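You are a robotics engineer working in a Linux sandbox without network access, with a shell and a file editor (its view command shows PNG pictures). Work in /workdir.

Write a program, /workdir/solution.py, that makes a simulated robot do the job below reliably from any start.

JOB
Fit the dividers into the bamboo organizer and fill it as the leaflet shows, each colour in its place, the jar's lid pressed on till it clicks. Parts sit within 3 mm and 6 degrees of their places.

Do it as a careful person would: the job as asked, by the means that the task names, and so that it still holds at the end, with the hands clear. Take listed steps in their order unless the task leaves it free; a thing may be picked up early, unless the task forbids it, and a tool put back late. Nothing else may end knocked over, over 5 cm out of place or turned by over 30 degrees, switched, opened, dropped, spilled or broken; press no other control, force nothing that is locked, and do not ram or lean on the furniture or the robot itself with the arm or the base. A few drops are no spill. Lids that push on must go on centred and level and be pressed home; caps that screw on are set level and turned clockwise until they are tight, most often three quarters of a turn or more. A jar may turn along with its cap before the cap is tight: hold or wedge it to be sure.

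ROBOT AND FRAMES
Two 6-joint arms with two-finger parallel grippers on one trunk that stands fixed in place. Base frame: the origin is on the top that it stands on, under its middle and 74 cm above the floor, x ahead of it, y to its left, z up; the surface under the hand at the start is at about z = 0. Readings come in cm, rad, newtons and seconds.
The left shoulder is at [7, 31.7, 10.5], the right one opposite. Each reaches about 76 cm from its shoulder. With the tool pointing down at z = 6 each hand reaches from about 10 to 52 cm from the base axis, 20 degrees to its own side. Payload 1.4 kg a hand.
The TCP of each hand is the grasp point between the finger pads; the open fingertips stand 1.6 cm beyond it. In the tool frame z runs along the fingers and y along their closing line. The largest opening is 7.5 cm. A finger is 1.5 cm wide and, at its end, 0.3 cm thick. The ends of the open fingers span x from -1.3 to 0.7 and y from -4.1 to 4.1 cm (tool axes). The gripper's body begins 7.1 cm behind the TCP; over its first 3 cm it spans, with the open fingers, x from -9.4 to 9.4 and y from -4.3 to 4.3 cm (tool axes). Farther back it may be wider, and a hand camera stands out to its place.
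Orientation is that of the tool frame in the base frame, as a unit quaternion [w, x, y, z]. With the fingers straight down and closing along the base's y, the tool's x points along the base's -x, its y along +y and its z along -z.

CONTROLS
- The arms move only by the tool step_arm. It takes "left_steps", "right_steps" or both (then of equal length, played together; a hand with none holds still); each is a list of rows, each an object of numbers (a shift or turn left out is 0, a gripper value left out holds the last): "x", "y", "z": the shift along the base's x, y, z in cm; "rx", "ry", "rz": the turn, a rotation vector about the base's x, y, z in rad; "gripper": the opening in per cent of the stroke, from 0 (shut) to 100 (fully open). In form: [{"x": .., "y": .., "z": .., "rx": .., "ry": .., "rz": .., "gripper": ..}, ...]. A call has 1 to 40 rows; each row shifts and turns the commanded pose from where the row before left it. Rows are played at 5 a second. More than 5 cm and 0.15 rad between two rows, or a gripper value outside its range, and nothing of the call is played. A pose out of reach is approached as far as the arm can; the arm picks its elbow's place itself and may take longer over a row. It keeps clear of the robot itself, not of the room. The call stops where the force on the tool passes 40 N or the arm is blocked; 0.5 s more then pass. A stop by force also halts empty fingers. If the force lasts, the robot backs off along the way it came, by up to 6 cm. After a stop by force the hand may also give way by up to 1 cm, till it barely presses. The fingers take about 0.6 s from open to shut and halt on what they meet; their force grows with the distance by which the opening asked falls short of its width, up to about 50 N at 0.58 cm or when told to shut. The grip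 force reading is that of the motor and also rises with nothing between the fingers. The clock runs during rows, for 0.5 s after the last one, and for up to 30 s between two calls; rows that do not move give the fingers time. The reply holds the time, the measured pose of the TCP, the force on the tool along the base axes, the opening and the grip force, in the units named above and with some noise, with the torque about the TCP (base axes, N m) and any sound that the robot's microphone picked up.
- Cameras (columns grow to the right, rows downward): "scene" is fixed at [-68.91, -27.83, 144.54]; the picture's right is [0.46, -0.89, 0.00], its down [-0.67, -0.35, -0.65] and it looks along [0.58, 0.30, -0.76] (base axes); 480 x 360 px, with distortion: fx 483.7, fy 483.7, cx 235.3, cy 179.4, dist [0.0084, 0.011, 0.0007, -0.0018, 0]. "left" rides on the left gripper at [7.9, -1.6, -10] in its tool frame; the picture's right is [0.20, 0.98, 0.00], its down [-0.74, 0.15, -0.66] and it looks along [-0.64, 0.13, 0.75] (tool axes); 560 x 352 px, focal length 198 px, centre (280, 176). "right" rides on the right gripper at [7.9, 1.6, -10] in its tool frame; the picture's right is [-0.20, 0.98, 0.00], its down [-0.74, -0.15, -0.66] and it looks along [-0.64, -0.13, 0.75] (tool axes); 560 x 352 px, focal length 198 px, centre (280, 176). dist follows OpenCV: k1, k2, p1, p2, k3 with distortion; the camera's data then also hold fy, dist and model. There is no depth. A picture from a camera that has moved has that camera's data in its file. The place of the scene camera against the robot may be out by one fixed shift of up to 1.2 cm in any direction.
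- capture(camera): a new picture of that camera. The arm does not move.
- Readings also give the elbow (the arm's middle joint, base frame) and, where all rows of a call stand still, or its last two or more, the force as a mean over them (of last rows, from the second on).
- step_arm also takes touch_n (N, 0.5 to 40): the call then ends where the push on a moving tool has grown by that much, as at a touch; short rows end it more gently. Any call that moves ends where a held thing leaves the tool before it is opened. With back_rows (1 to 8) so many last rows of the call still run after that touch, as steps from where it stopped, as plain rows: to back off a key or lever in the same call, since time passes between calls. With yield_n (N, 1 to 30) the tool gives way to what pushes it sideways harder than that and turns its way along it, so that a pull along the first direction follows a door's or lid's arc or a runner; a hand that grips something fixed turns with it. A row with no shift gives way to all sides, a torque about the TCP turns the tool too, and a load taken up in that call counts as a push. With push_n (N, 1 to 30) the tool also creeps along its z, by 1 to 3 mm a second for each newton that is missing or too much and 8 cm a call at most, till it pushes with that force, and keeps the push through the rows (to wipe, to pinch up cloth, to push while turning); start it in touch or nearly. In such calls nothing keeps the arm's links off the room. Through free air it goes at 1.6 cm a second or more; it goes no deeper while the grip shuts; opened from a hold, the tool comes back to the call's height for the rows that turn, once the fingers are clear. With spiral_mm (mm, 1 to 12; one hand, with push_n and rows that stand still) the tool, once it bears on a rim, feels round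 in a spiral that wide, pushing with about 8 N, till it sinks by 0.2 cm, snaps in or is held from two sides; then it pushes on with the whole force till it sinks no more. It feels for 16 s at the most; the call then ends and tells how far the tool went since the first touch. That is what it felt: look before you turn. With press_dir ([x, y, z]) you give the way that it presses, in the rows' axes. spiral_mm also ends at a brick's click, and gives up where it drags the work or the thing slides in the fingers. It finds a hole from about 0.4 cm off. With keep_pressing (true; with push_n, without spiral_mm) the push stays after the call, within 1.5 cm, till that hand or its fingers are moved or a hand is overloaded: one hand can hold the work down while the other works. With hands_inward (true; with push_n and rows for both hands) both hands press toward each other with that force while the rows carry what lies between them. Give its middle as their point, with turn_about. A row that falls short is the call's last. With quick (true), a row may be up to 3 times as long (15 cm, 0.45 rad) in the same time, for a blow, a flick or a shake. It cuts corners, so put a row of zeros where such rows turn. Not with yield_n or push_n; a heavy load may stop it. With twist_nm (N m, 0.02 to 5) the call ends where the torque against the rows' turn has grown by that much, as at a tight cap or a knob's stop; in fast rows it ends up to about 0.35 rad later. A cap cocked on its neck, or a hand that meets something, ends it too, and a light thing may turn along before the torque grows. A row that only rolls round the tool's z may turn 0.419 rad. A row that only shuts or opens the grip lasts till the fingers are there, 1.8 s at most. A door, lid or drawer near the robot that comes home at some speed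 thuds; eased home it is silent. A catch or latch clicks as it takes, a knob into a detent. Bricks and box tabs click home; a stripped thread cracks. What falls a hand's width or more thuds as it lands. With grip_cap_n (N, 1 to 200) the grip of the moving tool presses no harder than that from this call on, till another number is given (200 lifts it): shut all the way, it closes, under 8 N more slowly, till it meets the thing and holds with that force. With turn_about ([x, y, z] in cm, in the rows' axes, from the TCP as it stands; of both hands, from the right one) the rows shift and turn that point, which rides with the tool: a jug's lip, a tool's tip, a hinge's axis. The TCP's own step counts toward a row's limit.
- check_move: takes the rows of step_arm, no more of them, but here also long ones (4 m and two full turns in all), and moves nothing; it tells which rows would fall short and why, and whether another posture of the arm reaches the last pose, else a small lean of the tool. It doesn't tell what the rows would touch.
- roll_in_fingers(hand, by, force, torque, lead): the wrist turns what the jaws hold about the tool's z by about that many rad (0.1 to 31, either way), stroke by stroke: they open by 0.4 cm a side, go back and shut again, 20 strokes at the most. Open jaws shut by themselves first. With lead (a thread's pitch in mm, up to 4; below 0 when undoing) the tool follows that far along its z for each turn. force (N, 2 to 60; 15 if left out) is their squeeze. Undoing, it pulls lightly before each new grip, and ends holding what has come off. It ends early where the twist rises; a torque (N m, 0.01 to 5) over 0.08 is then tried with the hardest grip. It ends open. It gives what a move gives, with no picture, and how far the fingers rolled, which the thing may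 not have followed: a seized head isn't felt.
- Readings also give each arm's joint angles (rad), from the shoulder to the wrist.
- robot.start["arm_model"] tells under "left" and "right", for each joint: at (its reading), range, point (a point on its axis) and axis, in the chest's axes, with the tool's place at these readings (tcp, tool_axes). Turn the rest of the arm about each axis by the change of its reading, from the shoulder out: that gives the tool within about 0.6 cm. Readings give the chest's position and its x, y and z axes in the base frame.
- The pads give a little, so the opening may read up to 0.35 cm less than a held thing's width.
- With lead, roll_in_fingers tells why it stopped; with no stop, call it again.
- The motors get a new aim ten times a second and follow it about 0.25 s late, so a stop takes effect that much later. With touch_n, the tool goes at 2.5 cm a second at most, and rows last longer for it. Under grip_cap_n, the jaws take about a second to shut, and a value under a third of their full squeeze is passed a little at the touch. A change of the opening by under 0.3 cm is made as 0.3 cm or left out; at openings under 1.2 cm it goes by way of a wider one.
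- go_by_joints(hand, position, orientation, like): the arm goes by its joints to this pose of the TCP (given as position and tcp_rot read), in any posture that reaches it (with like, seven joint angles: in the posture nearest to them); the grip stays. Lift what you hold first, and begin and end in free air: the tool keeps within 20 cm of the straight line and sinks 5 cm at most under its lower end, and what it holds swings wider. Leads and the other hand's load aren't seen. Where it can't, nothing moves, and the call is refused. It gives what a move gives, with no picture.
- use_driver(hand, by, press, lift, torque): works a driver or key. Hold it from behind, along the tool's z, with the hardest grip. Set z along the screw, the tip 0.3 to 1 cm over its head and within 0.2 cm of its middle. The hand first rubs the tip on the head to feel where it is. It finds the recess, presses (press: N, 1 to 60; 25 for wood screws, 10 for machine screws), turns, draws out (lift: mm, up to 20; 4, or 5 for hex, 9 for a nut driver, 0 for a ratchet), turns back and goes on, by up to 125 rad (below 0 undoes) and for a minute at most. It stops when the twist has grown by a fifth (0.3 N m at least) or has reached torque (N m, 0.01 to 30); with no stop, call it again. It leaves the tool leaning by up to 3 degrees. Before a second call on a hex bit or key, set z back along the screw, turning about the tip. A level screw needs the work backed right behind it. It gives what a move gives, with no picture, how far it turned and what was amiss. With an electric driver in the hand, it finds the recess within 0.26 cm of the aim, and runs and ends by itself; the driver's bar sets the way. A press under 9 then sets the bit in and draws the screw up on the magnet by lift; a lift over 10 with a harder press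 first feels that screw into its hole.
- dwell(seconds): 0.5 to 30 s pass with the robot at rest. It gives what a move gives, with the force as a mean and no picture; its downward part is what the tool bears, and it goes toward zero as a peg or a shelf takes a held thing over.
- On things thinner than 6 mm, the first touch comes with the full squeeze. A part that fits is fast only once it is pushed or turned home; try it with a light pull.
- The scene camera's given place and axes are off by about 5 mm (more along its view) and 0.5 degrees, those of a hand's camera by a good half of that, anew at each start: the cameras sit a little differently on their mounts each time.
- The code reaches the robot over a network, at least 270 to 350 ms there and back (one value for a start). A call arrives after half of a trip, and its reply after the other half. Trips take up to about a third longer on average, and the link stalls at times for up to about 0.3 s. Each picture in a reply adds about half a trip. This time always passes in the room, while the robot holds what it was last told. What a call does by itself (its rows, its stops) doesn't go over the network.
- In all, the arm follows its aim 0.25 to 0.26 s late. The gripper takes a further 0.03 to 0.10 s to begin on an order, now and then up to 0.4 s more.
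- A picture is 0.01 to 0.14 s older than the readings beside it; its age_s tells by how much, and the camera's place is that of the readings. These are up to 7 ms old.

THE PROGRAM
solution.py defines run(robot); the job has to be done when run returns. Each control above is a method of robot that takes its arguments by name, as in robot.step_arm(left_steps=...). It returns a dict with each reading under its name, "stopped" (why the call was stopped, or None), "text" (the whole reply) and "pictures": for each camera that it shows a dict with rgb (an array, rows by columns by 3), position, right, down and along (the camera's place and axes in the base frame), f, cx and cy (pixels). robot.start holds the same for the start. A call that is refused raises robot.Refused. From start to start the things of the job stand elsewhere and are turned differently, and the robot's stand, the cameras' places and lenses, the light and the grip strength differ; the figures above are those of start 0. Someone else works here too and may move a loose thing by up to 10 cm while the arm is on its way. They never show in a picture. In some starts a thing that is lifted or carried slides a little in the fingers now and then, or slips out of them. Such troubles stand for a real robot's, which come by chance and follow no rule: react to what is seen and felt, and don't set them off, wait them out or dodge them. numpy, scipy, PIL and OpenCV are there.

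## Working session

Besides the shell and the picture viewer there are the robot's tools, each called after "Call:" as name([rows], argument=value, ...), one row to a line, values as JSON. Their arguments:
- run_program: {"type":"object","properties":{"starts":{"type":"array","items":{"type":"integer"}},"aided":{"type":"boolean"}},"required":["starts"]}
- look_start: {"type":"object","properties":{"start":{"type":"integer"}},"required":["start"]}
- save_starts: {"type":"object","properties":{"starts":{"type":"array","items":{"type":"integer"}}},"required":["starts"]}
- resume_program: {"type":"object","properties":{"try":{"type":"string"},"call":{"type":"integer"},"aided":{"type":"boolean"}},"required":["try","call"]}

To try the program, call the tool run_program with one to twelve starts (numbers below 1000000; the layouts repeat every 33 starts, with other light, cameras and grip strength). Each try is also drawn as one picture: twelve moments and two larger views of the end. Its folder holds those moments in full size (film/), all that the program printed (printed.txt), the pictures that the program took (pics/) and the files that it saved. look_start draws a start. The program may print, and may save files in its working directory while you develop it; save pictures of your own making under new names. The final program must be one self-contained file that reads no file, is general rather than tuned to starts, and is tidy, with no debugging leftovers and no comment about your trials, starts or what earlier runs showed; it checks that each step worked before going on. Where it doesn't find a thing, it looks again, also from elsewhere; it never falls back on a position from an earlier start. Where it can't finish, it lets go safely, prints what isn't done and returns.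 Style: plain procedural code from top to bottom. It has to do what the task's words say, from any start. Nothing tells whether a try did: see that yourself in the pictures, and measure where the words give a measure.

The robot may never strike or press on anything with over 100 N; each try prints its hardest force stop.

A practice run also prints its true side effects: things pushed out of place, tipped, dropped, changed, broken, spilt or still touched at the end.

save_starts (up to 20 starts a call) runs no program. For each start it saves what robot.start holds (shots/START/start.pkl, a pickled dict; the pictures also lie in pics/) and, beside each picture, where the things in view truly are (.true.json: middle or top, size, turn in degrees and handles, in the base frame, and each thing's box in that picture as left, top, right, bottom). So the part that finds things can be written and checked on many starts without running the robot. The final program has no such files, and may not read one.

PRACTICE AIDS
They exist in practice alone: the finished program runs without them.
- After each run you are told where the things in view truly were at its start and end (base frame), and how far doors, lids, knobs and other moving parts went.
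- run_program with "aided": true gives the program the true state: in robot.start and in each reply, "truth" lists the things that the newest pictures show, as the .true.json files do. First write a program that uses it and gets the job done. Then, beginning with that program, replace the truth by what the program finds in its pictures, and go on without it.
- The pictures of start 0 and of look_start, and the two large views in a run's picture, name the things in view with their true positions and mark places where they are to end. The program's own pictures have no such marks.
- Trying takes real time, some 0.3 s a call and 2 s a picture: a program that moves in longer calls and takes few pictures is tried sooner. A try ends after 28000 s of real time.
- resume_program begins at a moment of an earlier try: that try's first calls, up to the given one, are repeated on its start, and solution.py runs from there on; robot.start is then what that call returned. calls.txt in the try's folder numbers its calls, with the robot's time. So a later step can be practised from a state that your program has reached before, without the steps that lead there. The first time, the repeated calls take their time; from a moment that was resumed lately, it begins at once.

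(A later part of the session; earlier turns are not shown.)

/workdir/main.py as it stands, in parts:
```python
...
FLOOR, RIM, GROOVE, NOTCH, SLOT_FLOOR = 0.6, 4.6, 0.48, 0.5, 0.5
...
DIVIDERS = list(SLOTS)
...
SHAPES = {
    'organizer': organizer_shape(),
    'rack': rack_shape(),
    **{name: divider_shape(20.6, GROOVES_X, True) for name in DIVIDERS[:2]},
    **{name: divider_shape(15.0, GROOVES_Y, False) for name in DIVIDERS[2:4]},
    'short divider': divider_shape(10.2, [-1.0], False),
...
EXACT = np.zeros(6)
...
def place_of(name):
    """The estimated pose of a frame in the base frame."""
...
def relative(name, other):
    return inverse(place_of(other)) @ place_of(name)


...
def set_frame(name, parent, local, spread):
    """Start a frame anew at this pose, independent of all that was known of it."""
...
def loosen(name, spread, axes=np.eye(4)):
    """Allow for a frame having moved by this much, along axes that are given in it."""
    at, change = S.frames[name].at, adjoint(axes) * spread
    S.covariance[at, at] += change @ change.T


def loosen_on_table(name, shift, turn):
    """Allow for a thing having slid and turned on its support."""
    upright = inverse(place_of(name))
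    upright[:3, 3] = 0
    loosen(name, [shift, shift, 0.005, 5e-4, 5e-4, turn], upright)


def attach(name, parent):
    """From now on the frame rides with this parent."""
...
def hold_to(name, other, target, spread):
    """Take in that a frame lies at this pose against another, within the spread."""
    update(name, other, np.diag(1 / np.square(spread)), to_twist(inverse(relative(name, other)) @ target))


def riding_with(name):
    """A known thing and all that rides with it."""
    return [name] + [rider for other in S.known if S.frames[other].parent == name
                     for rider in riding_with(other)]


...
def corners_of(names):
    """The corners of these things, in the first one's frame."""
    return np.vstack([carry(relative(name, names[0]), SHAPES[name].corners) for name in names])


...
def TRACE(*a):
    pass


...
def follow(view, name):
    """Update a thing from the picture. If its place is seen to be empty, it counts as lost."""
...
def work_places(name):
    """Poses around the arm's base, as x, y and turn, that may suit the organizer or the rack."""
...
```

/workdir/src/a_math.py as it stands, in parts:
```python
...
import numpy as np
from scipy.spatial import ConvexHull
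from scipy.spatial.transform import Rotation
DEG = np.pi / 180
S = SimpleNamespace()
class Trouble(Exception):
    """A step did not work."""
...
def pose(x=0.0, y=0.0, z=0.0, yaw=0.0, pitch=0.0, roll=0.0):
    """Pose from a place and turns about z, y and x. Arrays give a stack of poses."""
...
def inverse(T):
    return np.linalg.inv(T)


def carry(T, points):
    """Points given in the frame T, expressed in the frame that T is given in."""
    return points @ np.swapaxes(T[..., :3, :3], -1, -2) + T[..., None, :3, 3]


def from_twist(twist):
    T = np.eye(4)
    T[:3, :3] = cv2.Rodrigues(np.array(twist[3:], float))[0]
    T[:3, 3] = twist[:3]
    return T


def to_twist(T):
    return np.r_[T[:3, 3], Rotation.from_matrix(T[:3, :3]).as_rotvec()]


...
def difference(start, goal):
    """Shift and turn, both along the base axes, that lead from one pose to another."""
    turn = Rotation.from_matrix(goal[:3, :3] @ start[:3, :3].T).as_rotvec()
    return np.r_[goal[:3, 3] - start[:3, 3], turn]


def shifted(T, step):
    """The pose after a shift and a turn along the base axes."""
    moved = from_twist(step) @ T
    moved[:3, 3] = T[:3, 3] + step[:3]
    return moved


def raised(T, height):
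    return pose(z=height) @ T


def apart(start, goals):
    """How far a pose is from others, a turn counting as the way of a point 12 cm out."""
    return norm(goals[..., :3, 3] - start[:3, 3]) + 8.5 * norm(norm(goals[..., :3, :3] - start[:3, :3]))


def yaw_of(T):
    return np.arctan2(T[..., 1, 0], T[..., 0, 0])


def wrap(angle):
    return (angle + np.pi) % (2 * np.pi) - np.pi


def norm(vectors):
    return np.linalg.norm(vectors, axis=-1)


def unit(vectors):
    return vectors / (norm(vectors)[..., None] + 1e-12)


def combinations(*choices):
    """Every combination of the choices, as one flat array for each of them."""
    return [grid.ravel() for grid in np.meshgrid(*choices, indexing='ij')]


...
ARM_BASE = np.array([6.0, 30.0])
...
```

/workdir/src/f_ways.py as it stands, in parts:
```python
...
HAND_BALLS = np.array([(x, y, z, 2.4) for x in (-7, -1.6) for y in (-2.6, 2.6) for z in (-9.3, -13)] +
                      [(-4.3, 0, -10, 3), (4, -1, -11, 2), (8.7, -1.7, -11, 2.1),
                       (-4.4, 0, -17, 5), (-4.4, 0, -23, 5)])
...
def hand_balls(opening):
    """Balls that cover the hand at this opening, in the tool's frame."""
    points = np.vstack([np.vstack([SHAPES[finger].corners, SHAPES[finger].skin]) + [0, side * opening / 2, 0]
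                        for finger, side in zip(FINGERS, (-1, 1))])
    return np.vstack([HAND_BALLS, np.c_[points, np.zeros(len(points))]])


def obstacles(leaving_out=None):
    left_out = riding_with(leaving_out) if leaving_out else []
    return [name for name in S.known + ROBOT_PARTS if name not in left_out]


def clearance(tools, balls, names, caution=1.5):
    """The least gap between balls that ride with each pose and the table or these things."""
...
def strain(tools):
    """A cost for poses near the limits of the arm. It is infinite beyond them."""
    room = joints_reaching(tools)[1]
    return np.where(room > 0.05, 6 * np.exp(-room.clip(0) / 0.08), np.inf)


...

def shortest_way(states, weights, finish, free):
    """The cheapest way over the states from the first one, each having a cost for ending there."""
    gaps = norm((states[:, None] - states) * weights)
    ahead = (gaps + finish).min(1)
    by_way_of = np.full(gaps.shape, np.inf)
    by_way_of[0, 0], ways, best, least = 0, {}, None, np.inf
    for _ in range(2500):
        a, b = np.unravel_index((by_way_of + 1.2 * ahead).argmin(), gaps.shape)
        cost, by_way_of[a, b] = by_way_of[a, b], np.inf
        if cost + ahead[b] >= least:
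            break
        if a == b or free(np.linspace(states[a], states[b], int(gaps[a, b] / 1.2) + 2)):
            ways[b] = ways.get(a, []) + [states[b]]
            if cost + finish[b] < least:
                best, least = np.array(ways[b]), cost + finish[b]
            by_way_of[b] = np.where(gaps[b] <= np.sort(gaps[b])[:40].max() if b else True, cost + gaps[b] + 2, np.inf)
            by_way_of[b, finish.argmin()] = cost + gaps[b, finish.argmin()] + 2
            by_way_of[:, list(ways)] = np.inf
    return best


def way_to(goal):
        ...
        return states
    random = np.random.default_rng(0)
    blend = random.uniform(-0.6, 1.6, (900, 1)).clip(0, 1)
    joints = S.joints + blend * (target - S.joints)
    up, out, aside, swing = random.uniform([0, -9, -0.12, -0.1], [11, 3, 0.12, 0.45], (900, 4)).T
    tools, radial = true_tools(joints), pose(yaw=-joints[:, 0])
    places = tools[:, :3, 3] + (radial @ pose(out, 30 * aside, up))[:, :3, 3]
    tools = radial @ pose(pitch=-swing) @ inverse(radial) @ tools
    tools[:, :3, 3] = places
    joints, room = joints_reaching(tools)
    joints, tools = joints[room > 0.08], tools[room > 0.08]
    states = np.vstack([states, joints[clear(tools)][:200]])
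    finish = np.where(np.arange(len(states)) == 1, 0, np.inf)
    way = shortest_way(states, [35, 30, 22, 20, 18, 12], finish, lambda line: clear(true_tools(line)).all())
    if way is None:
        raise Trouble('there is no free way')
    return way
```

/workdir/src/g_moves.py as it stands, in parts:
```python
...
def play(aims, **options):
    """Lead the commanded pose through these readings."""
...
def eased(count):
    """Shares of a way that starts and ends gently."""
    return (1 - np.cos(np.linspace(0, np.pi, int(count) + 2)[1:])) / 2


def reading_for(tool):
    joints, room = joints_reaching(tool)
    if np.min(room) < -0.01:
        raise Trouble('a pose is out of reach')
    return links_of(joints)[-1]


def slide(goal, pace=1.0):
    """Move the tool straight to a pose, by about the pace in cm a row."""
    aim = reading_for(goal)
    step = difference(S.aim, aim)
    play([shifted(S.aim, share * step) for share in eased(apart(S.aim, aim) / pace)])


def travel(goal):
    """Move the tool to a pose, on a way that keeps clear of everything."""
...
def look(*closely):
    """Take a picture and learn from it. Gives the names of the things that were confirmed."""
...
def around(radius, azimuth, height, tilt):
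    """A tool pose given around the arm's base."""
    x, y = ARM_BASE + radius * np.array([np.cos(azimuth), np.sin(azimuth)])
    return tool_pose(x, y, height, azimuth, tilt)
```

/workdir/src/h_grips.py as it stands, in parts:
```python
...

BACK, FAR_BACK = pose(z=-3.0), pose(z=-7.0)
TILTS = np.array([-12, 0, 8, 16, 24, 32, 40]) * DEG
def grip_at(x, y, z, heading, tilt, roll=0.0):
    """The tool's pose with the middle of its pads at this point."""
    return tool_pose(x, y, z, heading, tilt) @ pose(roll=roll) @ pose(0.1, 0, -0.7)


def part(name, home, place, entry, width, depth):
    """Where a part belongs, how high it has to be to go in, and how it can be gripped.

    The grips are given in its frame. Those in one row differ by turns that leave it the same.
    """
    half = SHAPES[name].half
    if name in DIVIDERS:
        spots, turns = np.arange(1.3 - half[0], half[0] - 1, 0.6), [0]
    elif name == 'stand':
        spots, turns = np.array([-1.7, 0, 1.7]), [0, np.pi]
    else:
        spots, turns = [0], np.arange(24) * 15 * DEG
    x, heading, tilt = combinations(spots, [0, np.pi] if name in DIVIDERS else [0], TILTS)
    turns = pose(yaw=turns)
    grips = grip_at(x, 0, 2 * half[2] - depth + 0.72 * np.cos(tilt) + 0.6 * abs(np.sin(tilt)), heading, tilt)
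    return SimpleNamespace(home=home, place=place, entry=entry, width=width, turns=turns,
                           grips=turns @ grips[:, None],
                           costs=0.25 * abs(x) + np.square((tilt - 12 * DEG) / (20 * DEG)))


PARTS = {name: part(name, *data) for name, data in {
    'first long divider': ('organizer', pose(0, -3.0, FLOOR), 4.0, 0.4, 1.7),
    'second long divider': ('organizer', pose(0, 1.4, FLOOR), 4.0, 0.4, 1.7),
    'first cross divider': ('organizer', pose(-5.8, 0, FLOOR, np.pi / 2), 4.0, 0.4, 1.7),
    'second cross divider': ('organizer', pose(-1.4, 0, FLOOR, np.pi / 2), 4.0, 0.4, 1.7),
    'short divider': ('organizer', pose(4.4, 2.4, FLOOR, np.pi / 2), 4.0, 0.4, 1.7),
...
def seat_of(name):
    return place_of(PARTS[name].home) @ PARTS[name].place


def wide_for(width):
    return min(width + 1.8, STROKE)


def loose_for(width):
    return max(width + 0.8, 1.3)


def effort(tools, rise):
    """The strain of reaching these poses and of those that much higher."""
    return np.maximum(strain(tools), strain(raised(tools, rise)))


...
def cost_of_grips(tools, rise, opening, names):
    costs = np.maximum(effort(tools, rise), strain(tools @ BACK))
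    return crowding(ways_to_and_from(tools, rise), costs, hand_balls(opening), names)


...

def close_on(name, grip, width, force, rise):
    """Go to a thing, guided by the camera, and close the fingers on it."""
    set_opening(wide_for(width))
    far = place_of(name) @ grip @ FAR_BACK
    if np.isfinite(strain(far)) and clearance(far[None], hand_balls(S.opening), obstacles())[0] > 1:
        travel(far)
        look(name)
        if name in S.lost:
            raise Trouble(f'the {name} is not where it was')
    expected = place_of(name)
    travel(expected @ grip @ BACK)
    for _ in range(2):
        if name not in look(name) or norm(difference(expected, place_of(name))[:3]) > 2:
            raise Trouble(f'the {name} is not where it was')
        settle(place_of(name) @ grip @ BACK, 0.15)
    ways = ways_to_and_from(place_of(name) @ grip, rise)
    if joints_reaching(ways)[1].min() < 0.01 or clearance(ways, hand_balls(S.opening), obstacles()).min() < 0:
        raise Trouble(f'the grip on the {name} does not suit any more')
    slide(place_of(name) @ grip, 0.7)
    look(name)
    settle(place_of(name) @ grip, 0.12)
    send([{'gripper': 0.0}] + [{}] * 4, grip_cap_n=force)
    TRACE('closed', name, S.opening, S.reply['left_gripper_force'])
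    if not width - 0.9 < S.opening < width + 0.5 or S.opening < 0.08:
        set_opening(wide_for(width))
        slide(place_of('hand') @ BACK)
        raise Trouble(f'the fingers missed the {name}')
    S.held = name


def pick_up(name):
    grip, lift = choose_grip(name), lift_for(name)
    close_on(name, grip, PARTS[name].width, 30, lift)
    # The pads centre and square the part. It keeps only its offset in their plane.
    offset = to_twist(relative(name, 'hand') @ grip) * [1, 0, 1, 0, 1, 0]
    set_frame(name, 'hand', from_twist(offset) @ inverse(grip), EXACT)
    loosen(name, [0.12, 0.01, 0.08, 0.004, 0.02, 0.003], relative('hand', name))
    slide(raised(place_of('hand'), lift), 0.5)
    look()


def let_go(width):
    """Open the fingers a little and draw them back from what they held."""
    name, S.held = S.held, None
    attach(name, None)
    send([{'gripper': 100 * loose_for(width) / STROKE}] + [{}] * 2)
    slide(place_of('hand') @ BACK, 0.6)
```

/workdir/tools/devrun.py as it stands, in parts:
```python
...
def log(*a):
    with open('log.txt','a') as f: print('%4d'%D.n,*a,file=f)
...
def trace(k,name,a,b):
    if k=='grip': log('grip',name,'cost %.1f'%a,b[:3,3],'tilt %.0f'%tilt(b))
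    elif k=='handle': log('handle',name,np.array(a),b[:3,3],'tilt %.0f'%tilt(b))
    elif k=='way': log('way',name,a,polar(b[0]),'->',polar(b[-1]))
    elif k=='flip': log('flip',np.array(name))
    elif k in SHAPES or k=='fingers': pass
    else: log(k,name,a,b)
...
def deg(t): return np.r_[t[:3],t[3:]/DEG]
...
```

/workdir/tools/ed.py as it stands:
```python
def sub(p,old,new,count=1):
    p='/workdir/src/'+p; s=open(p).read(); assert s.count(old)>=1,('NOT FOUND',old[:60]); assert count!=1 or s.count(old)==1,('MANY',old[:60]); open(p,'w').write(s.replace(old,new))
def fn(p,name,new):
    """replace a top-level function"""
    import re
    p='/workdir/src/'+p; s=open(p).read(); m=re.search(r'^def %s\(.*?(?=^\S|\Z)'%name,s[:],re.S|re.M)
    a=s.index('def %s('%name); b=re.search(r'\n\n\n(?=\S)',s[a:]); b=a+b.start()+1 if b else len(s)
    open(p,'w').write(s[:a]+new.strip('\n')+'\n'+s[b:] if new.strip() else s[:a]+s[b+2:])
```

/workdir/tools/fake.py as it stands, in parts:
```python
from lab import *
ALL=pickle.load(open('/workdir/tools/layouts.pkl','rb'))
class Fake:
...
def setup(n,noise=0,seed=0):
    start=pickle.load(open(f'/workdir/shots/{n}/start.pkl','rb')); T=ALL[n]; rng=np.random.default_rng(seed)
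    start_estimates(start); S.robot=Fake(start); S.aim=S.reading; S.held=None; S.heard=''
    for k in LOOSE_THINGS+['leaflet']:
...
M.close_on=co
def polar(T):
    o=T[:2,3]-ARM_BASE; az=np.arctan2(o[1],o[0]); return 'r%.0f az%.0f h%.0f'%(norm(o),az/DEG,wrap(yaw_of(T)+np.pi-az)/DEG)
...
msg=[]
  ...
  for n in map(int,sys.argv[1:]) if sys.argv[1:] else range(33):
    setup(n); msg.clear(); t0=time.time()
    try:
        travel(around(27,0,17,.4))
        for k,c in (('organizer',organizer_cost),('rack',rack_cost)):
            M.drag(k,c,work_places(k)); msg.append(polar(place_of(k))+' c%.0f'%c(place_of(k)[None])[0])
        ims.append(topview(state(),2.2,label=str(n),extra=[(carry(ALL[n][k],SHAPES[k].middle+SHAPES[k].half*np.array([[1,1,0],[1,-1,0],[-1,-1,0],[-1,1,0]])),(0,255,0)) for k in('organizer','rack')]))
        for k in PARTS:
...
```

View /workdir/v/a.png

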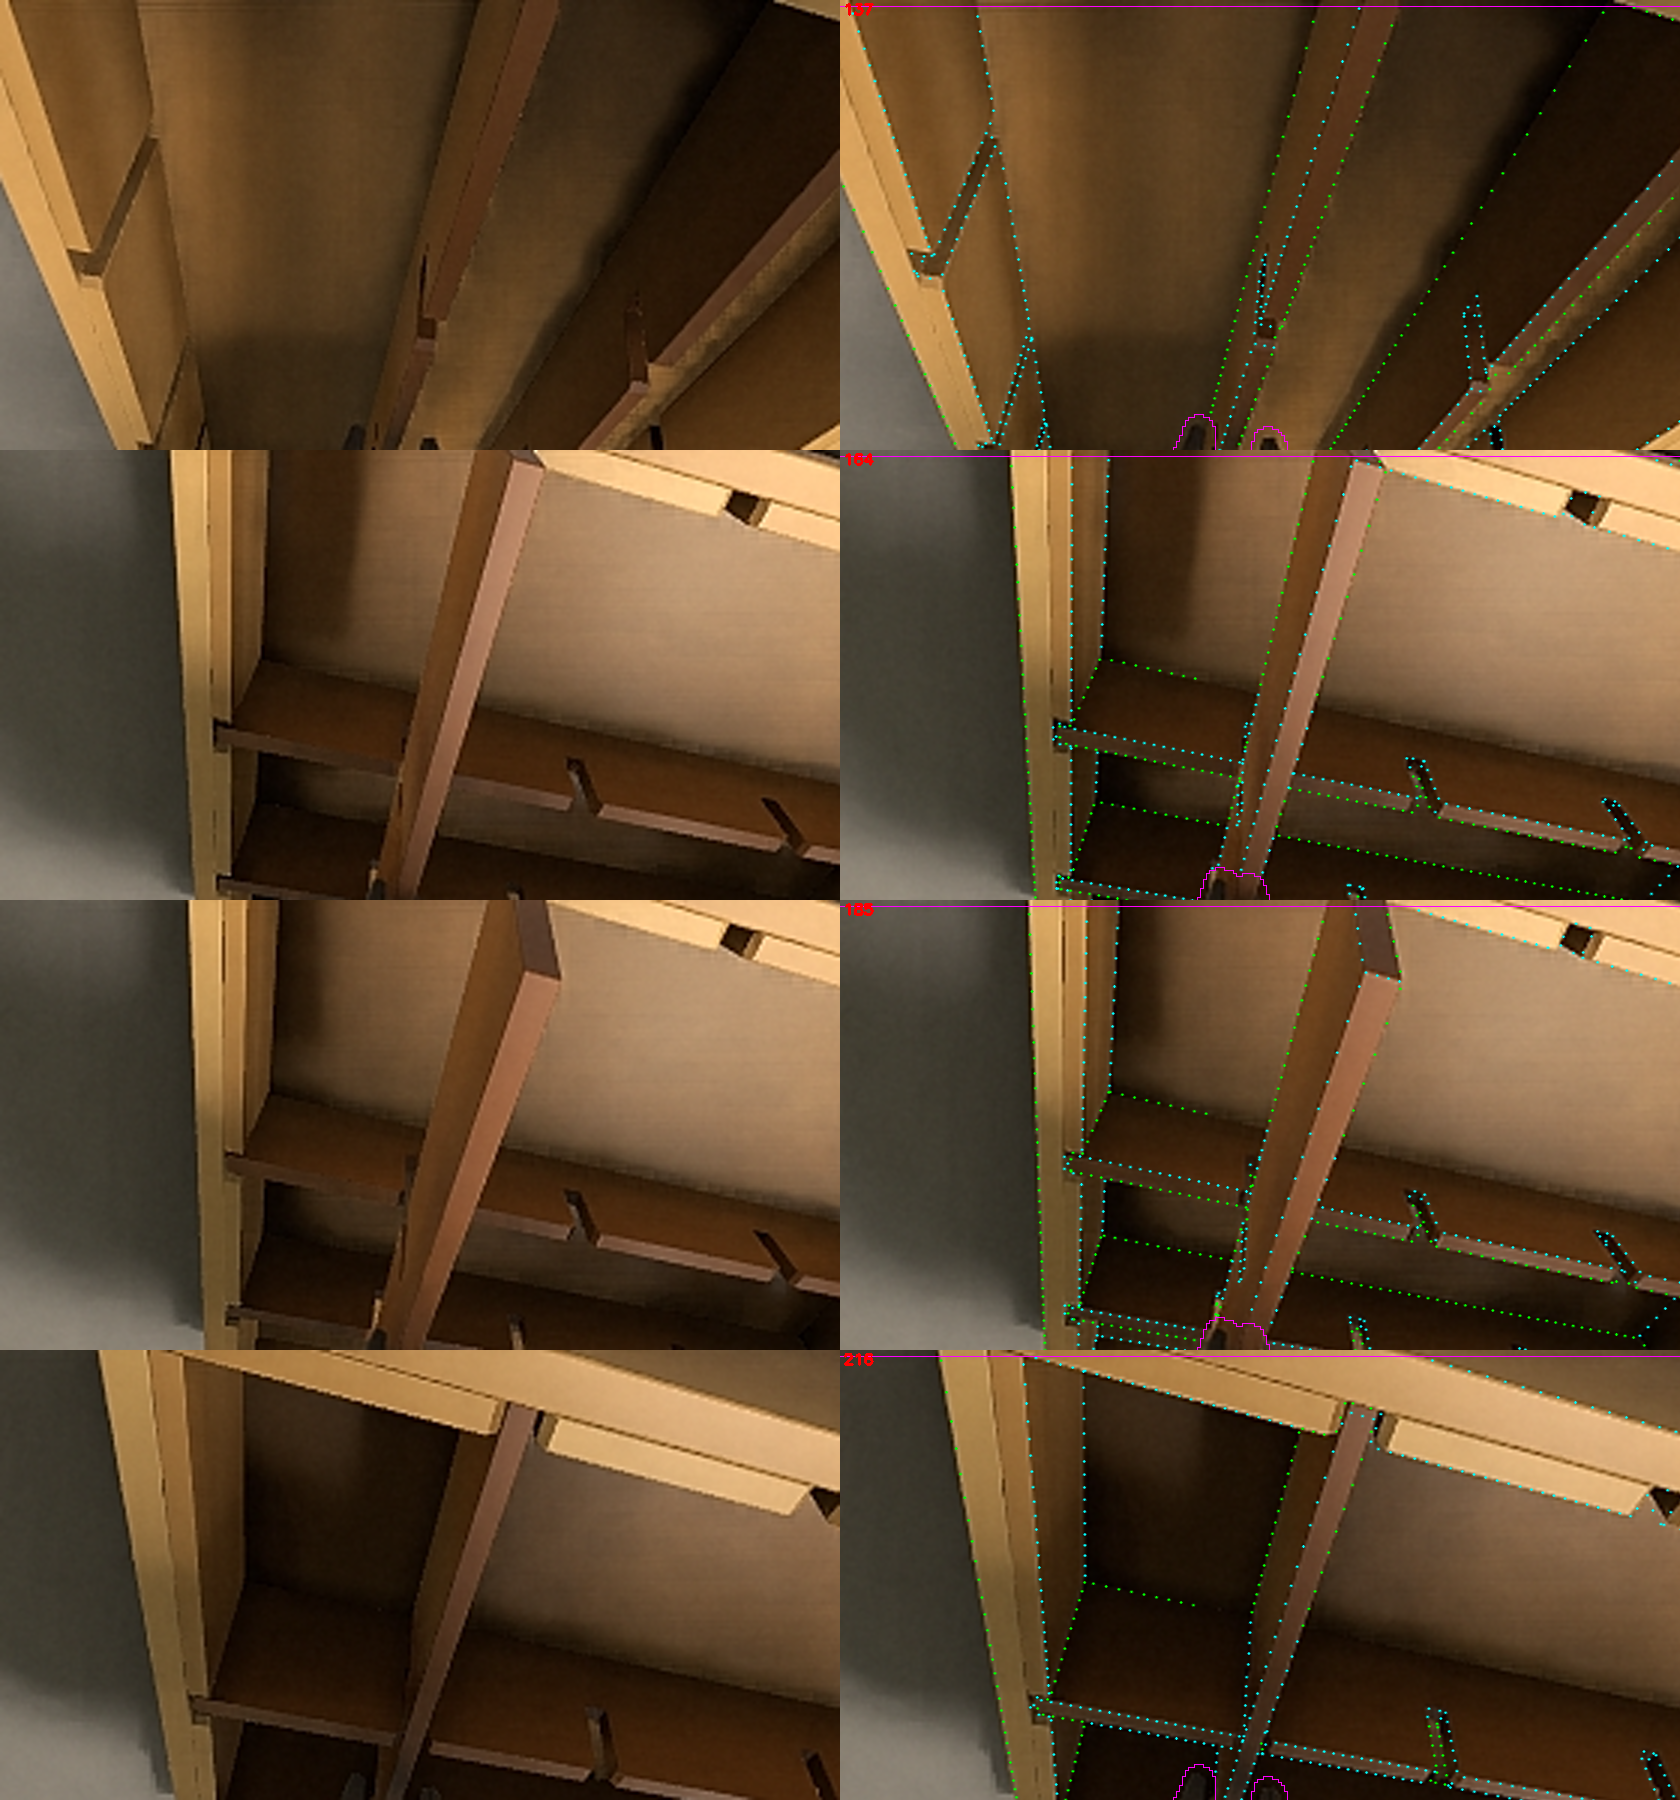

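```bash
cd /workdir && export OMP_NUM_THREADS=1 OPENBLAS_NUM_THREADS=1
cat > src/i_put.py <<'E'


# ---------------------------------------------------------------- putting parts in

# How a divider is started: the depths of its leading and its other end, and its shift lengthwise.
DIVIDER_STEPS = np.array([(-0.25, -1.35, -0.15), (0.45, -0.65, -0.15), (0.7, -0.3, 0.15),
                          (0.9, 0.6, 0.5), (1.1, 1.1, 0.45)])


def tool_over_seat(name, offset):
    """The tool's pose that holds the part at this offset from its seat."""
    return seat_of(name) @ offset @ S.turn @ relative('hand', name)


def off_seat(name):
    """The part's shift and turn away from its seat, along the seat's axes."""
    offsets = inverse(seat_of(name)) @ place_of(name) @ inverse(PARTS[name].turns)
    offset = to_twist(offsets[np.trace(offsets, axis1=1, axis2=2).argmax()])
    return offset * [1, 1, 1, 1, 1, len(PARTS[name].turns) <= 2]


def slanted(name, steps):
    """A divider's offsets from its seat at these steps."""
    leading, other, along = steps.T
    return pose(along, 0, PARTS[name].entry - (leading + other) / 2,
                pitch=(leading - other) / (2 * SHAPES[name].half[0]))


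def wiggle(rows, along, across):
    """Offsets that sweep to and fro: lengthwise, crosswise and about the upright axis."""
    phase = S.reply['t'] * 5 + np.arange(rows)
    size = np.minimum(1, np.arange(rows)[::-1] / 2)
    return pose(along * size * np.sin(0.8 * phase), across * size * np.sin(1.13 * phase), 0,
                0.08 * across * size * np.sin(0.61 * phase))


def choose_turn(name):
    """Choose which way round the held part goes in."""
    item = PARTS[name]
    tools = seat_of(name) @ item.turns @ relative('hand', name)
    costs = cost_of_grips(tools, item.entry + 1.2, loose_for(item.width), obstacles(name))
    if not np.isfinite(costs.min()):
        costs = effort(tools, item.entry + 1.2) - 10 * clearance(tools, hand_balls(S.opening), obstacles(name))
    if not np.isfinite(costs.min()):
        raise Trouble(f'the {name} cannot be put in as it is held')
    S.turn = item.turns[(costs + 0.02 * apart(place_of('hand'), tools)).argmin()]


def line_up(name):
    """Bring the held part to just over its way in, guided by the camera."""
    item = PARTS[name]
    start = slanted(name, DIVIDER_STEPS[0]) if name in DIVIDERS else pose(z=item.entry + 0.3)
    for height, tolerance in ((0.3, 0.2), (0, 0.1), (0, 0.07)):
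        if name not in look(item.home):
            raise Trouble(f'the {name} does not show in the fingers')
        settle(tool_over_seat(name, raised(start, height)), tolerance)
    TRACE('over', name, off_seat(name), None)


def start_in_grooves(name):
    """Set one end of a divider into its groove, draw it home there and let the other follow."""
    trail = difference(S.reading, S.aim)
    for before, step in zip(DIVIDER_STEPS, DIVIDER_STEPS[1:]):
        offsets = slanted(name, np.linspace(before, step, 9)[1:]) @ wiggle(8, 0, 0.06)
        play([shifted(reading_for(tool), trail) for tool in tool_over_seat(name, offsets)])
        trail = 0.7 * trail
        trail[2] = max(trail[2], S.aim[2, 3] - S.reading[2, 3])
        TRACE('start', name, off_seat(name), np.array(S.reply['left_contact_force']))
    # The organizer has slid along with the divider.
    loosen_on_table('organizer', 0.4, 0.02)
    hold_to(name, 'organizer', PARTS[name].place @ pose(0.03, 0, off_seat(name)[2]), [0.05, 0.05, 9, 9, 9, 0.004])


def lower(name, bottom):
    """Lower the part with a light push, wiggling it where it catches. Tells if it got down."""
    aim = height = off_seat(name)[2]
    stalls = 0
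    while stalls < 5:
        tight = stalls > 0 or name in DIVIDERS[2:] and 1.7 < height < 2.9
        before, aim = aim, max(height - (0.3 if tight else 0.55), bottom - 0.15 * (stalls > 0))
        rows, size = (10, 0.08 + 0.03 * stalls) if tight else (3, 0)
        offsets = pose(z=np.linspace(before, aim, rows + 1)[1:]) @ wiggle(rows, size, size)
        play([reading_for(tool) for tool in tool_over_seat(name, offsets)])
        way_down, height = height - off_seat(name)[2], off_seat(name)[2]
        TRACE('lower', name, np.array([aim, height, stalls]), np.array(S.reply['left_contact_force']))
        if height < bottom + 0.12:
            return True
        stalls = stalls + 1 if way_down < 0.16 or height - aim > 0.2 else 0
    return False


def put_in(name):
    """Put the held part onto its seat and let go of it."""
    item = PARTS[name]
    choose_turn(name)
    travel(tool_over_seat(name, pose(z=item.entry + 1.2)))
    for _ in range(4):
        line_up(name)
        if name in DIVIDERS:
            start_in_grooves(name)
        down = lower(name, 0 if name in DIVIDERS else 0.45)
        if down and name not in DIVIDERS:
            look(item.home)
            settle(tool_over_seat(name, pose(z=0.25)), 0.08)
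            nudge(np.array([0, 0, -0.05 - off_seat(name)[2], 0, 0, 0]))
        if down:
            let_go(item.width, item.depth)
            set_frame(name, item.home, item.place @ S.turn, [0.15, 0.15, 0.15, 0.02, 0.02, 0.02])
            return
        slide(raised(place_of('hand'), item.entry + 1.5 - off_seat(name)[2]), 0.4)
        loosen(name, [0.4, 0.02, 0.3, 0.005, 0.15, 0.005], relative('hand', name))
        loosen_on_table('organizer', 0.2, 0.02)
    raise Trouble(f'the {name} does not go in')
E
cat > src/j_drag.py <<'E'


# ---------------------------------------------------------------- sliding the organizer and the rack

def about_base(radius, azimuth, turn):
    """Poses on the table around the arm's base. At turn 0 their x points at the base."""
    return pose(*ARM_BASE, yaw=azimuth) @ pose(radius, yaw=np.pi + turn)


def polar(T):
    """The radius, azimuth and turn that about_base takes for this pose."""
    out = T[:2, 3] - ARM_BASE
    azimuth = np.arctan2(out[1], out[0])
    return norm(out), azimuth, wrap(yaw_of(T) - azimuth - np.pi)


def outline_of(name):
    """Points round a thing and what rides with it, a little over the table."""
    corners = corners_of(riding_with(name))[:, :2]
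    hull = corners[ConvexHull(corners).vertices]
    points = np.vstack([np.linspace(a, b, int(norm(b - a) / 1.5) + 1, endpoint=False)
                        for a, b in zip(hull, np.roll(hull, 1, 0))])
    return np.c_[points, np.full(len(points), 1.35)]


def room_on_table(name, places, names):
    """The gap that a thing keeps to these others at each pose, or -1 where the table may end."""
    balls = np.pad(outline_of(name), ((0, 0), (0, 1)))
    gaps = np.full(len(places), -1.0)
    supported = np.flatnonzero((places[:, :2, 3] @ S.table[:, :2].T + S.table[:, 2]).max(1) < 1)
    for some in np.array_split(supported, len(supported) // 5000 + 1):
        gaps[some] = clearance(places[some], balls, names, 1.0)
    return gaps


def known_table():
    """The edges of the part of the table that is known, since things stand on it."""
    feet = [carry(place_of(name), SHAPES[name].corners) for name in S.known + ['trunk', 'arm base']]
    return ConvexHull(np.vstack(feet)[:, :2]).equations


def wall_grips():
    """Grips on the organizer's four walls, with their costs."""
    side, along, turn, tilt = combinations(range(4), [-0.7, -0.35, 0, 0.35, 0.7], [0, np.pi], TILTS[1::2])
    out, half = np.where(side % 2, 10.5, 7.7), np.where(side % 2, 7.2, 10)
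    grips = pose(yaw=side * np.pi / 2) @ grip_at(along * half, out, RIM - 1.4, turn, tilt)
    return grips, 3 * abs(along) + 2 * tilt


def clamp_grips():
    """Grips that clamp two neighbouring dividers, and with them the rack, with their costs."""
    pairs = np.array([(-5.1, 5.1), (-1.7, 7.5), (1.7, 7.5), (5.1, 10.3)])
    pair, along, turn, tilt, roll = combinations(range(4), [-0.8, -0.4, 0, 0.4, 0.8, 0.95], [0, np.pi],
                                                 np.array([10, 25, 36, 44, 50, 56]) * DEG, [-0.15, 0, 0.15])
    x, y = along * pairs[pair, 1] * np.cos(turn - np.pi), pairs[pair, 0]
    costs = 0.3 * np.hypot(x, y) + 3 * tilt + 40 * abs(roll) + 4 * (along > 0.9)
    return grip_at(x, y, 3.2 + 0.7 * tilt, turn, tilt, roll), costs


def effort_for(name, places, rise):
    """The least cost of gripping a part at each of these places, whatever stands around."""
    grips, costs = PARTS[name].grips[:, ::1 if name == 'stand' else 3], PARTS[name].costs
    if name in DIVIDERS:
        # The hand can only take a divider from the end of the rack that faces the arm.
        usable = np.flatnonzero(grips[:, 0, 0, 0] * np.cos(polar(place_of('rack'))[2]) > 0)[::2]
        grips, costs = grips[usable], costs[usable]
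    return np.minimum((effort(places[:, None, None] @ grips, rise).min(2) + costs).min(1), 25)


def cost_of_filling(places):
    """How badly each pose of the organizer suits the arm for filling it."""
    return 6 * sum(effort_for(name, places @ PARTS[name].place, 5.5)
                   for name in DIVIDERS[::2] + ['stand', 'red polish', 'jar'])


def cost_of_emptying(places):
    """How badly each pose of the rack suits the arm for taking out the dividers."""
    costs = [effort_for(name, places @ S.frames[name].local, 2.5) for name in riding_with('rack')[1:]]
    return 20 * (np.max(costs, 0) - 1.6).clip(0)


def outside_organizer(places, points):
    """How far each set of points stays outside the organizer at each of its poses."""
    local = carry(inverse(places), points.reshape(-1, 3))[..., :2]
    return (abs(local) - SHAPES['organizer'].half[:2]).max(-1).reshape(len(places), len(points), -1).min(-1)


def cost_to_rack(places):
    """What it costs to serve the rack with the organizer at each of these poses."""
    rack = place_of('rack')
    radius, aside, turn = combinations([46, 50, 53, 56, 59], np.arange(-16, 17, 4) * DEG, [-0.35, 0, 0.35])
    goals = about_base(radius, polar(rack)[1] + aside, turn)
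    others = [name for name in obstacles('rack') if name not in riding_with('organizer')]
    goals = np.array([rack, *goals[room_on_table('rack', goals, others) > 0.6]])
    costs = cost_of_emptying(goals) + apart(rack, goals) + 8 * (np.arange(len(goals)) > 0)
    overlap = (1.2 - outside_organizer(places, carry(goals, outline_of('rack')[::3]))).clip(0)
    total = (costs + 15 * overlap).min(1)
    grips, grip_costs = clamp_grips()
    grip_costs = grip_costs + cost_of_grips(rack @ grips, 0.3, wide_for(3.7), others)
    if costs[0] > 30 and np.isfinite(grip_costs.min()):
        # The hand camera has to pass beside the organizer while the rack is drawn in.
        cameras = carry(rack @ grips[np.isfinite(grip_costs)], HAND_BALLS[10, :3])
        lanes = cameras + np.linspace(0, 9, 4)[:, None] * unit(np.r_[ARM_BASE - rack[:2, 3], 0])
        overlap = (3.2 - outside_organizer(places, lanes)).clip(0) * (cameras[:, 0, 2] < RIM + 3)
        total += (grip_costs[np.isfinite(grip_costs)] + 15 * overlap).min(1)
    return total


def way_on_table(name, cost_by_turn, cost_by_place=None):
    """Poses along a free way on which a thing slides to where it costs least, and the gain.

    The first cost is the same all round the arm's base, and the second may depend on the place.
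    """
    radius, azimuth, turn = polar(place_of(name))
    steps = np.array([np.arange(-18, 9), np.arange(-26, 27), np.arange(-20, 21)], object)
    size = [len(step) for step in steps]
    cells = np.array(combinations(*steps)).T
    states = [radius, azimuth, turn] + cells * [1.25, 1.25 / max(radius, 45), 0.1]
    places, start = about_base(*states.T), np.flatnonzero(~cells.any(1))[0]
    gaps = room_on_table(name, places, obstacles(name))
    free = (gaps > min(0.25, gaps[start] - 0.2)) & (states[:, 0] > 24) & (gaps != -1)
    free[start] = True
    weights = 1 + 12 * np.exp(-gaps / 0.3)
    ends, lengths = [], []
    for move in np.array(combinations(*[[-1, 0, 1]] * 3)).T[:13]:
        a = np.flatnonzero(free & ((cells + move >= cells[0]) & (cells + move <= cells[-1])).all(1))
        b = a + move @ [size[1] * size[2], size[2], 1]
        ends.append(np.array([a, b])[:, free[b]])
        lengths.append(norm(move) * (weights[a] + weights[b])[free[b]] / 2)
    graph = csr_matrix((np.hstack(lengths), np.hstack(ends)), shape=(len(cells),) * 2)
    total, before = dijkstra(graph, directed=False, indices=start, return_predecessors=True)
    by_turn = cost_by_turn(places.reshape(*size, 4, 4)[:, 26].reshape(-1, 4, 4))
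    total += np.broadcast_to(by_turn.reshape(size[0], 1, -1), size).ravel() + weights
    some = np.r_[start, np.argsort(total)[:min(np.isfinite(total).sum(), 9000):3]]
    total = total[some] + (cost_by_place(places[some]) if cost_by_place else 0)
    way = [some[total.argmin()]]
    while way[-1] != start:
        way.append(before[way[-1]])
    way = np.repeat(states[way[::-1]], 2, 0)
    for _ in range(4):
        way[1:-1] = (way[:-2] + 2 * way[1:-1] + way[2:]) / 4
    return about_base(*way.T), total[0] - total.min()


def best_handle(name, way, grips, costs, width):
    """The grip that takes a thing farthest along a way, and the part of the way that it covers."""
    costs = costs + cost_of_grips(way[0] @ grips, 0.3, wide_for(width), obstacles())
    grips, costs = grips[np.isfinite(costs)], costs[np.isfinite(costs)]
    reached = np.zeros(len(grips), int)
    for k in range(1, len(way)):
        going = np.flatnonzero(reached == k - 1)
        tools = way[k] @ grips[going]
        fine = np.isfinite(strain(tools) + strain(tools @ BACK))
        if k % 2 and fine.any():
            fine[fine] = clearance(tools[fine], hand_balls(loose_for(width)), obstacles(name)) > 0.4
        reached[going[fine]] = k
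    if not reached.any():
        raise Trouble(f'there is no grip for sliding the {name}')
    best = np.argmax(reached + 15 * (reached == len(way) - 1) - costs - 1e3 * (reached == 0))
    TRACE('handle', name, (reached[best], len(way) - 1, costs[best]), grips[best])
    return grips[best], way[:reached[best] + 1]


def drag(name, *costs_of):
    """Slide the organizer by a wall, or the rack by two dividers, to where it costs least."""
    (grips, costs), width, force = (wall_grips(), 1.0, 30) if name == 'organizer' else (clamp_grips(), 3.7, 8)
    for _ in range(6):
        way, gain = way_on_table(name, *costs_of)
        TRACE('way', name, gain, way)
        if gain < 8:
            return
        grip, way = best_handle(name, way, grips, costs, width)
        close_on(name, grip, width, 2.0, force, 0.3)
        attach(name, 'hand')
        held, first = relative('hand', name), to_twist(inverse(way[0]) @ place_of(name))
        fading = np.linspace(1, 0, len(way))
        play([reading_for(raised(place @ from_twist(share * first) @ held, 0.15))
              for place, share in zip(way, fading)] + [reading_for(way[-1] @ held)])
        let_go(width, 2.0)
        place = place_of(name)
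        set_frame(name, None, pose(*place[:2, 3], 0, yaw_of(place)), EXACT)
        loosen_on_table(name, 0.7, 0.08)
        look()


def arrange():
    """Slide the organizer and the rack to where the arm can work at both."""
    drag('organizer', cost_of_filling, cost_to_rack)
    drag('rack', cost_of_emptying)
E
python3 - <<'E'
import sys; sys.path.insert(0,'/workdir/tools')
from ed import *
sub('a_math.py','from scipy.spatial import ConvexHull','from scipy.sparse import csr_matrix\nfrom scipy.sparse.csgraph import dijkstra\nfrom scipy.spatial import ConvexHull')
fn('g_moves.py','settle','''
def nudge(step):
    """Move the commanded pose on by a small shift and turn."""
    play([shifted(S.aim, share * step) for share in eased(norm(step * [1, 1, 1, 12, 12, 12]) / 0.8)])


def settle(goal, tolerance):
    """Correct the tool's pose by the readings until it is within the tolerance."""
    for _ in range(4):
        step = difference(S.reading, reading_for(goal))
        if norm(step * [1, 1, 0.6, 4, 4, 6]) < tolerance:
            return
        nudge(step)
''')
sub('h_grips.py','entry=entry, width=width, turns=turns,','entry=entry, width=width, depth=depth, turns=turns,')
sub('h_grips.py','def close_on(name, grip, width, force, rise):','def close_on(name, grip, width, depth, force, rise):')
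sub('h_grips.py','PARTS[name].width, 30, lift)','PARTS[name].width, PARTS[name].depth, 30, lift)')
sub('h_grips.py','BACK, FAR_BACK = pose(z=-3.0), pose(z=-7.0)','BACK, FAR_BACK = pose(z=-3.6), pose(z=-7.0)')
sub('h_grips.py',"def let_go(width):","def let_go(width, depth):")
sub('f_ways.py','''    tools[:, :3, 3] = places
''','''    tools[:, :3, 3] = places
    steps = np.array([1.5, 3, 5])[:, None]
    tools = np.vstack([*ends @ pose(z=-steps), *raised(ends, steps), tools])
''')
sub('f_ways.py','''            by_way_of[b] = np.where(gaps[b] <= np.sort(gaps[b])[:40].max() if b else True, cost + gaps[b] + 2, np.inf)
            by_way_of[b, finish.argmin()] = cost + gaps[b, finish.argmin()] + 2
''','''            by_way_of[b] = cost + gaps[b] + 2
''')
fn('f_ways.py','shortest_way','''
def shortest_way(states, weights, free):
    """The shortest free way over the states from the first to the second one, or None."""
    gaps = norm((states[:, None] - states) * weights)
    by_way_of = np.full(gaps.shape, np.inf)
    by_way_of[0, 0], ways = 0, {}
    for _ in range(2500):
        a, b = np.unravel_index((by_way_of + 1.3 * gaps[1]).argmin(), gaps.shape)
        cost, by_way_of[a, b] = by_way_of[a, b], np.inf
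        if not np.isfinite(cost):
            break
        if a == b or free(np.linspace(states[a], states[b], int(gaps[a, b] / 1.2) + 2)):
            ways[b] = ways.get(a, []) + [states[b]]
            if b == 1:
                return np.array(ways[b])
            by_way_of[b] = cost + gaps[b] + 2
            by_way_of[:, list(ways)] = np.inf
    return None
''')
sub('f_ways.py','''    finish = np.where(np.arange(len(states)) == 1, 0, np.inf)
''','')
sub('f_ways.py','18, 12], finish, lambda','18, 12], lambda')
E
python3 build.py; cd tools; python3 - <<'E'
s=open('fake.py').read()
s=s.replace("""        for k,c in (('organizer',organizer_cost),('rack',rack_cost)):
            M.drag(k,c,work_places(k)); msg.append(polar(place_of(k))+' c%.0f'%c(place_of(k)[None])[0])
""","""        M.arrange()
        for k,c in (('organizer',cost_of_filling),('rack',cost_of_emptying)): msg.append(pol(place_of(k))+' c%.0f'%c(place_of(k)[None])[0])
""").replace("def polar(T)","def pol(T)").replace("setup(n); msg","setup(n,float(os.environ.get('N',0)),int(os.environ.get('SEED',0))); msg").replace("from lab import *","from lab import *\nimport os")
open('fake.py','w').write(s)
s=open('devrun.py').read().replace("def polar(T)","def pol(T)").replace("polar(b[0]),'->',polar(b[-1])","pol(b[0]),'->',pol(b[-1])").replace("    elif k=='flip'","    elif k in('over','start'): log(k,name,deg(a),b)\n    elif k=='flip'")
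open('devrun.py','w').write(s)
E
(timeout 570 python3 fake.py 2 3 4 5 8 10 14 16 19 22 > /tmp/b.txt 2>&1 &) ; sleep 1; timeout 500 python3 fake.py 0 1 9 13 12 30 32 > /tmp/a.txt 2>&1; sleep 45; cat /tmp/a.txt /tmp/b.txt
```

```text
0 [org 15/15 c0 t0] r32 az-11 h11 c7 r46 az21 h43 c0 st4.2 7s
1 [org 27/27 c0 t0] [rac 3/3 c2 t25] r36 az-19 h-18 c8 r53 az10 h23 c0 8s
Traceback (most recent call last):
  File "/workdir/tools/fake.py", line 39, in <module>
    M.arrange()
    ~~~~~~~~~^^
  File "/workdir/main.py", line 1655, in arrange
    drag('organizer', cost_of_filling, cost_to_rack)
    ~~~~^^^^^^^^^^^^^^^^^^^^^^^^^^^^^^^^^^^^^^^^^^^^
  File "/workdir/main.py", line 1635, in drag
    way, gain = way_on_table(name, *costs_of)
                ~~~~~~~~~~~~^^^^^^^^^^^^^^^^^
  File "/workdir/main.py", line 1602, in way_on_table
    total = total[some] + (cost_by_place(places[some]) if cost_by_place else 0)
                           ~~~~~~~~~~~~~^^^^^^^^^^^^^^
  File "/workdir/main.py", line 1570, in cost_to_rack
    lanes = cameras + np.linspace(0, 9, 4)[:, None] * unit(np.r_[ARM_BASE - rack[:2, 3], 0])
            ~~~~~~~~^~~~~~~~~~~~~~~~~~~~~~~~~~~~~~~~~~~~~~~~~~~~~~~~~~~~~~~~~~~~~~~~~~~~~~~~
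ValueError: operands could not be broadcast together with shapes (342,342,3) (4,3) 
Traceback (most recent call last):
  File "/workdir/tools/fake.py", line 39, in <module>
    M.arrange()
    ~~~~~~~~~^^
  File "/workdir/main.py", line 1655, in arrange
    drag('organizer', cost_of_filling, cost_to_rack)
    ~~~~^^^^^^^^^^^^^^^^^^^^^^^^^^^^^^^^^^^^^^^^^^^^
  File "/workdir/main.py", line 1635, in drag
    way, gain = way_on_table(name, *costs_of)
                ~~~~~~~~~~~~^^^^^^^^^^^^^^^^^
  File "/workdir/main.py", line 1602, in way_on_table
    total = total[some] + (cost_by_place(places[some]) if cost_by_place else 0)
                           ~~~~~~~~~~~~~^^^^^^^^^^^^^^
  File "/workdir/main.py", line 1570, in cost_to_rack
    lanes = cameras + np.linspace(0, 9, 4)[:, None] * unit(np.r_[ARM_BASE - rack[:2, 3], 0])
            ~~~~~~~~^~~~~~~~~~~~~~~~~~~~~~~~~~~~~~~~~~~~~~~~~~~~~~~~~~~~~~~~~~~~~~~~~~~~~~~~
ValueError: operands could not be broadcast together with shapes (40,40,3) (4,3) 
```

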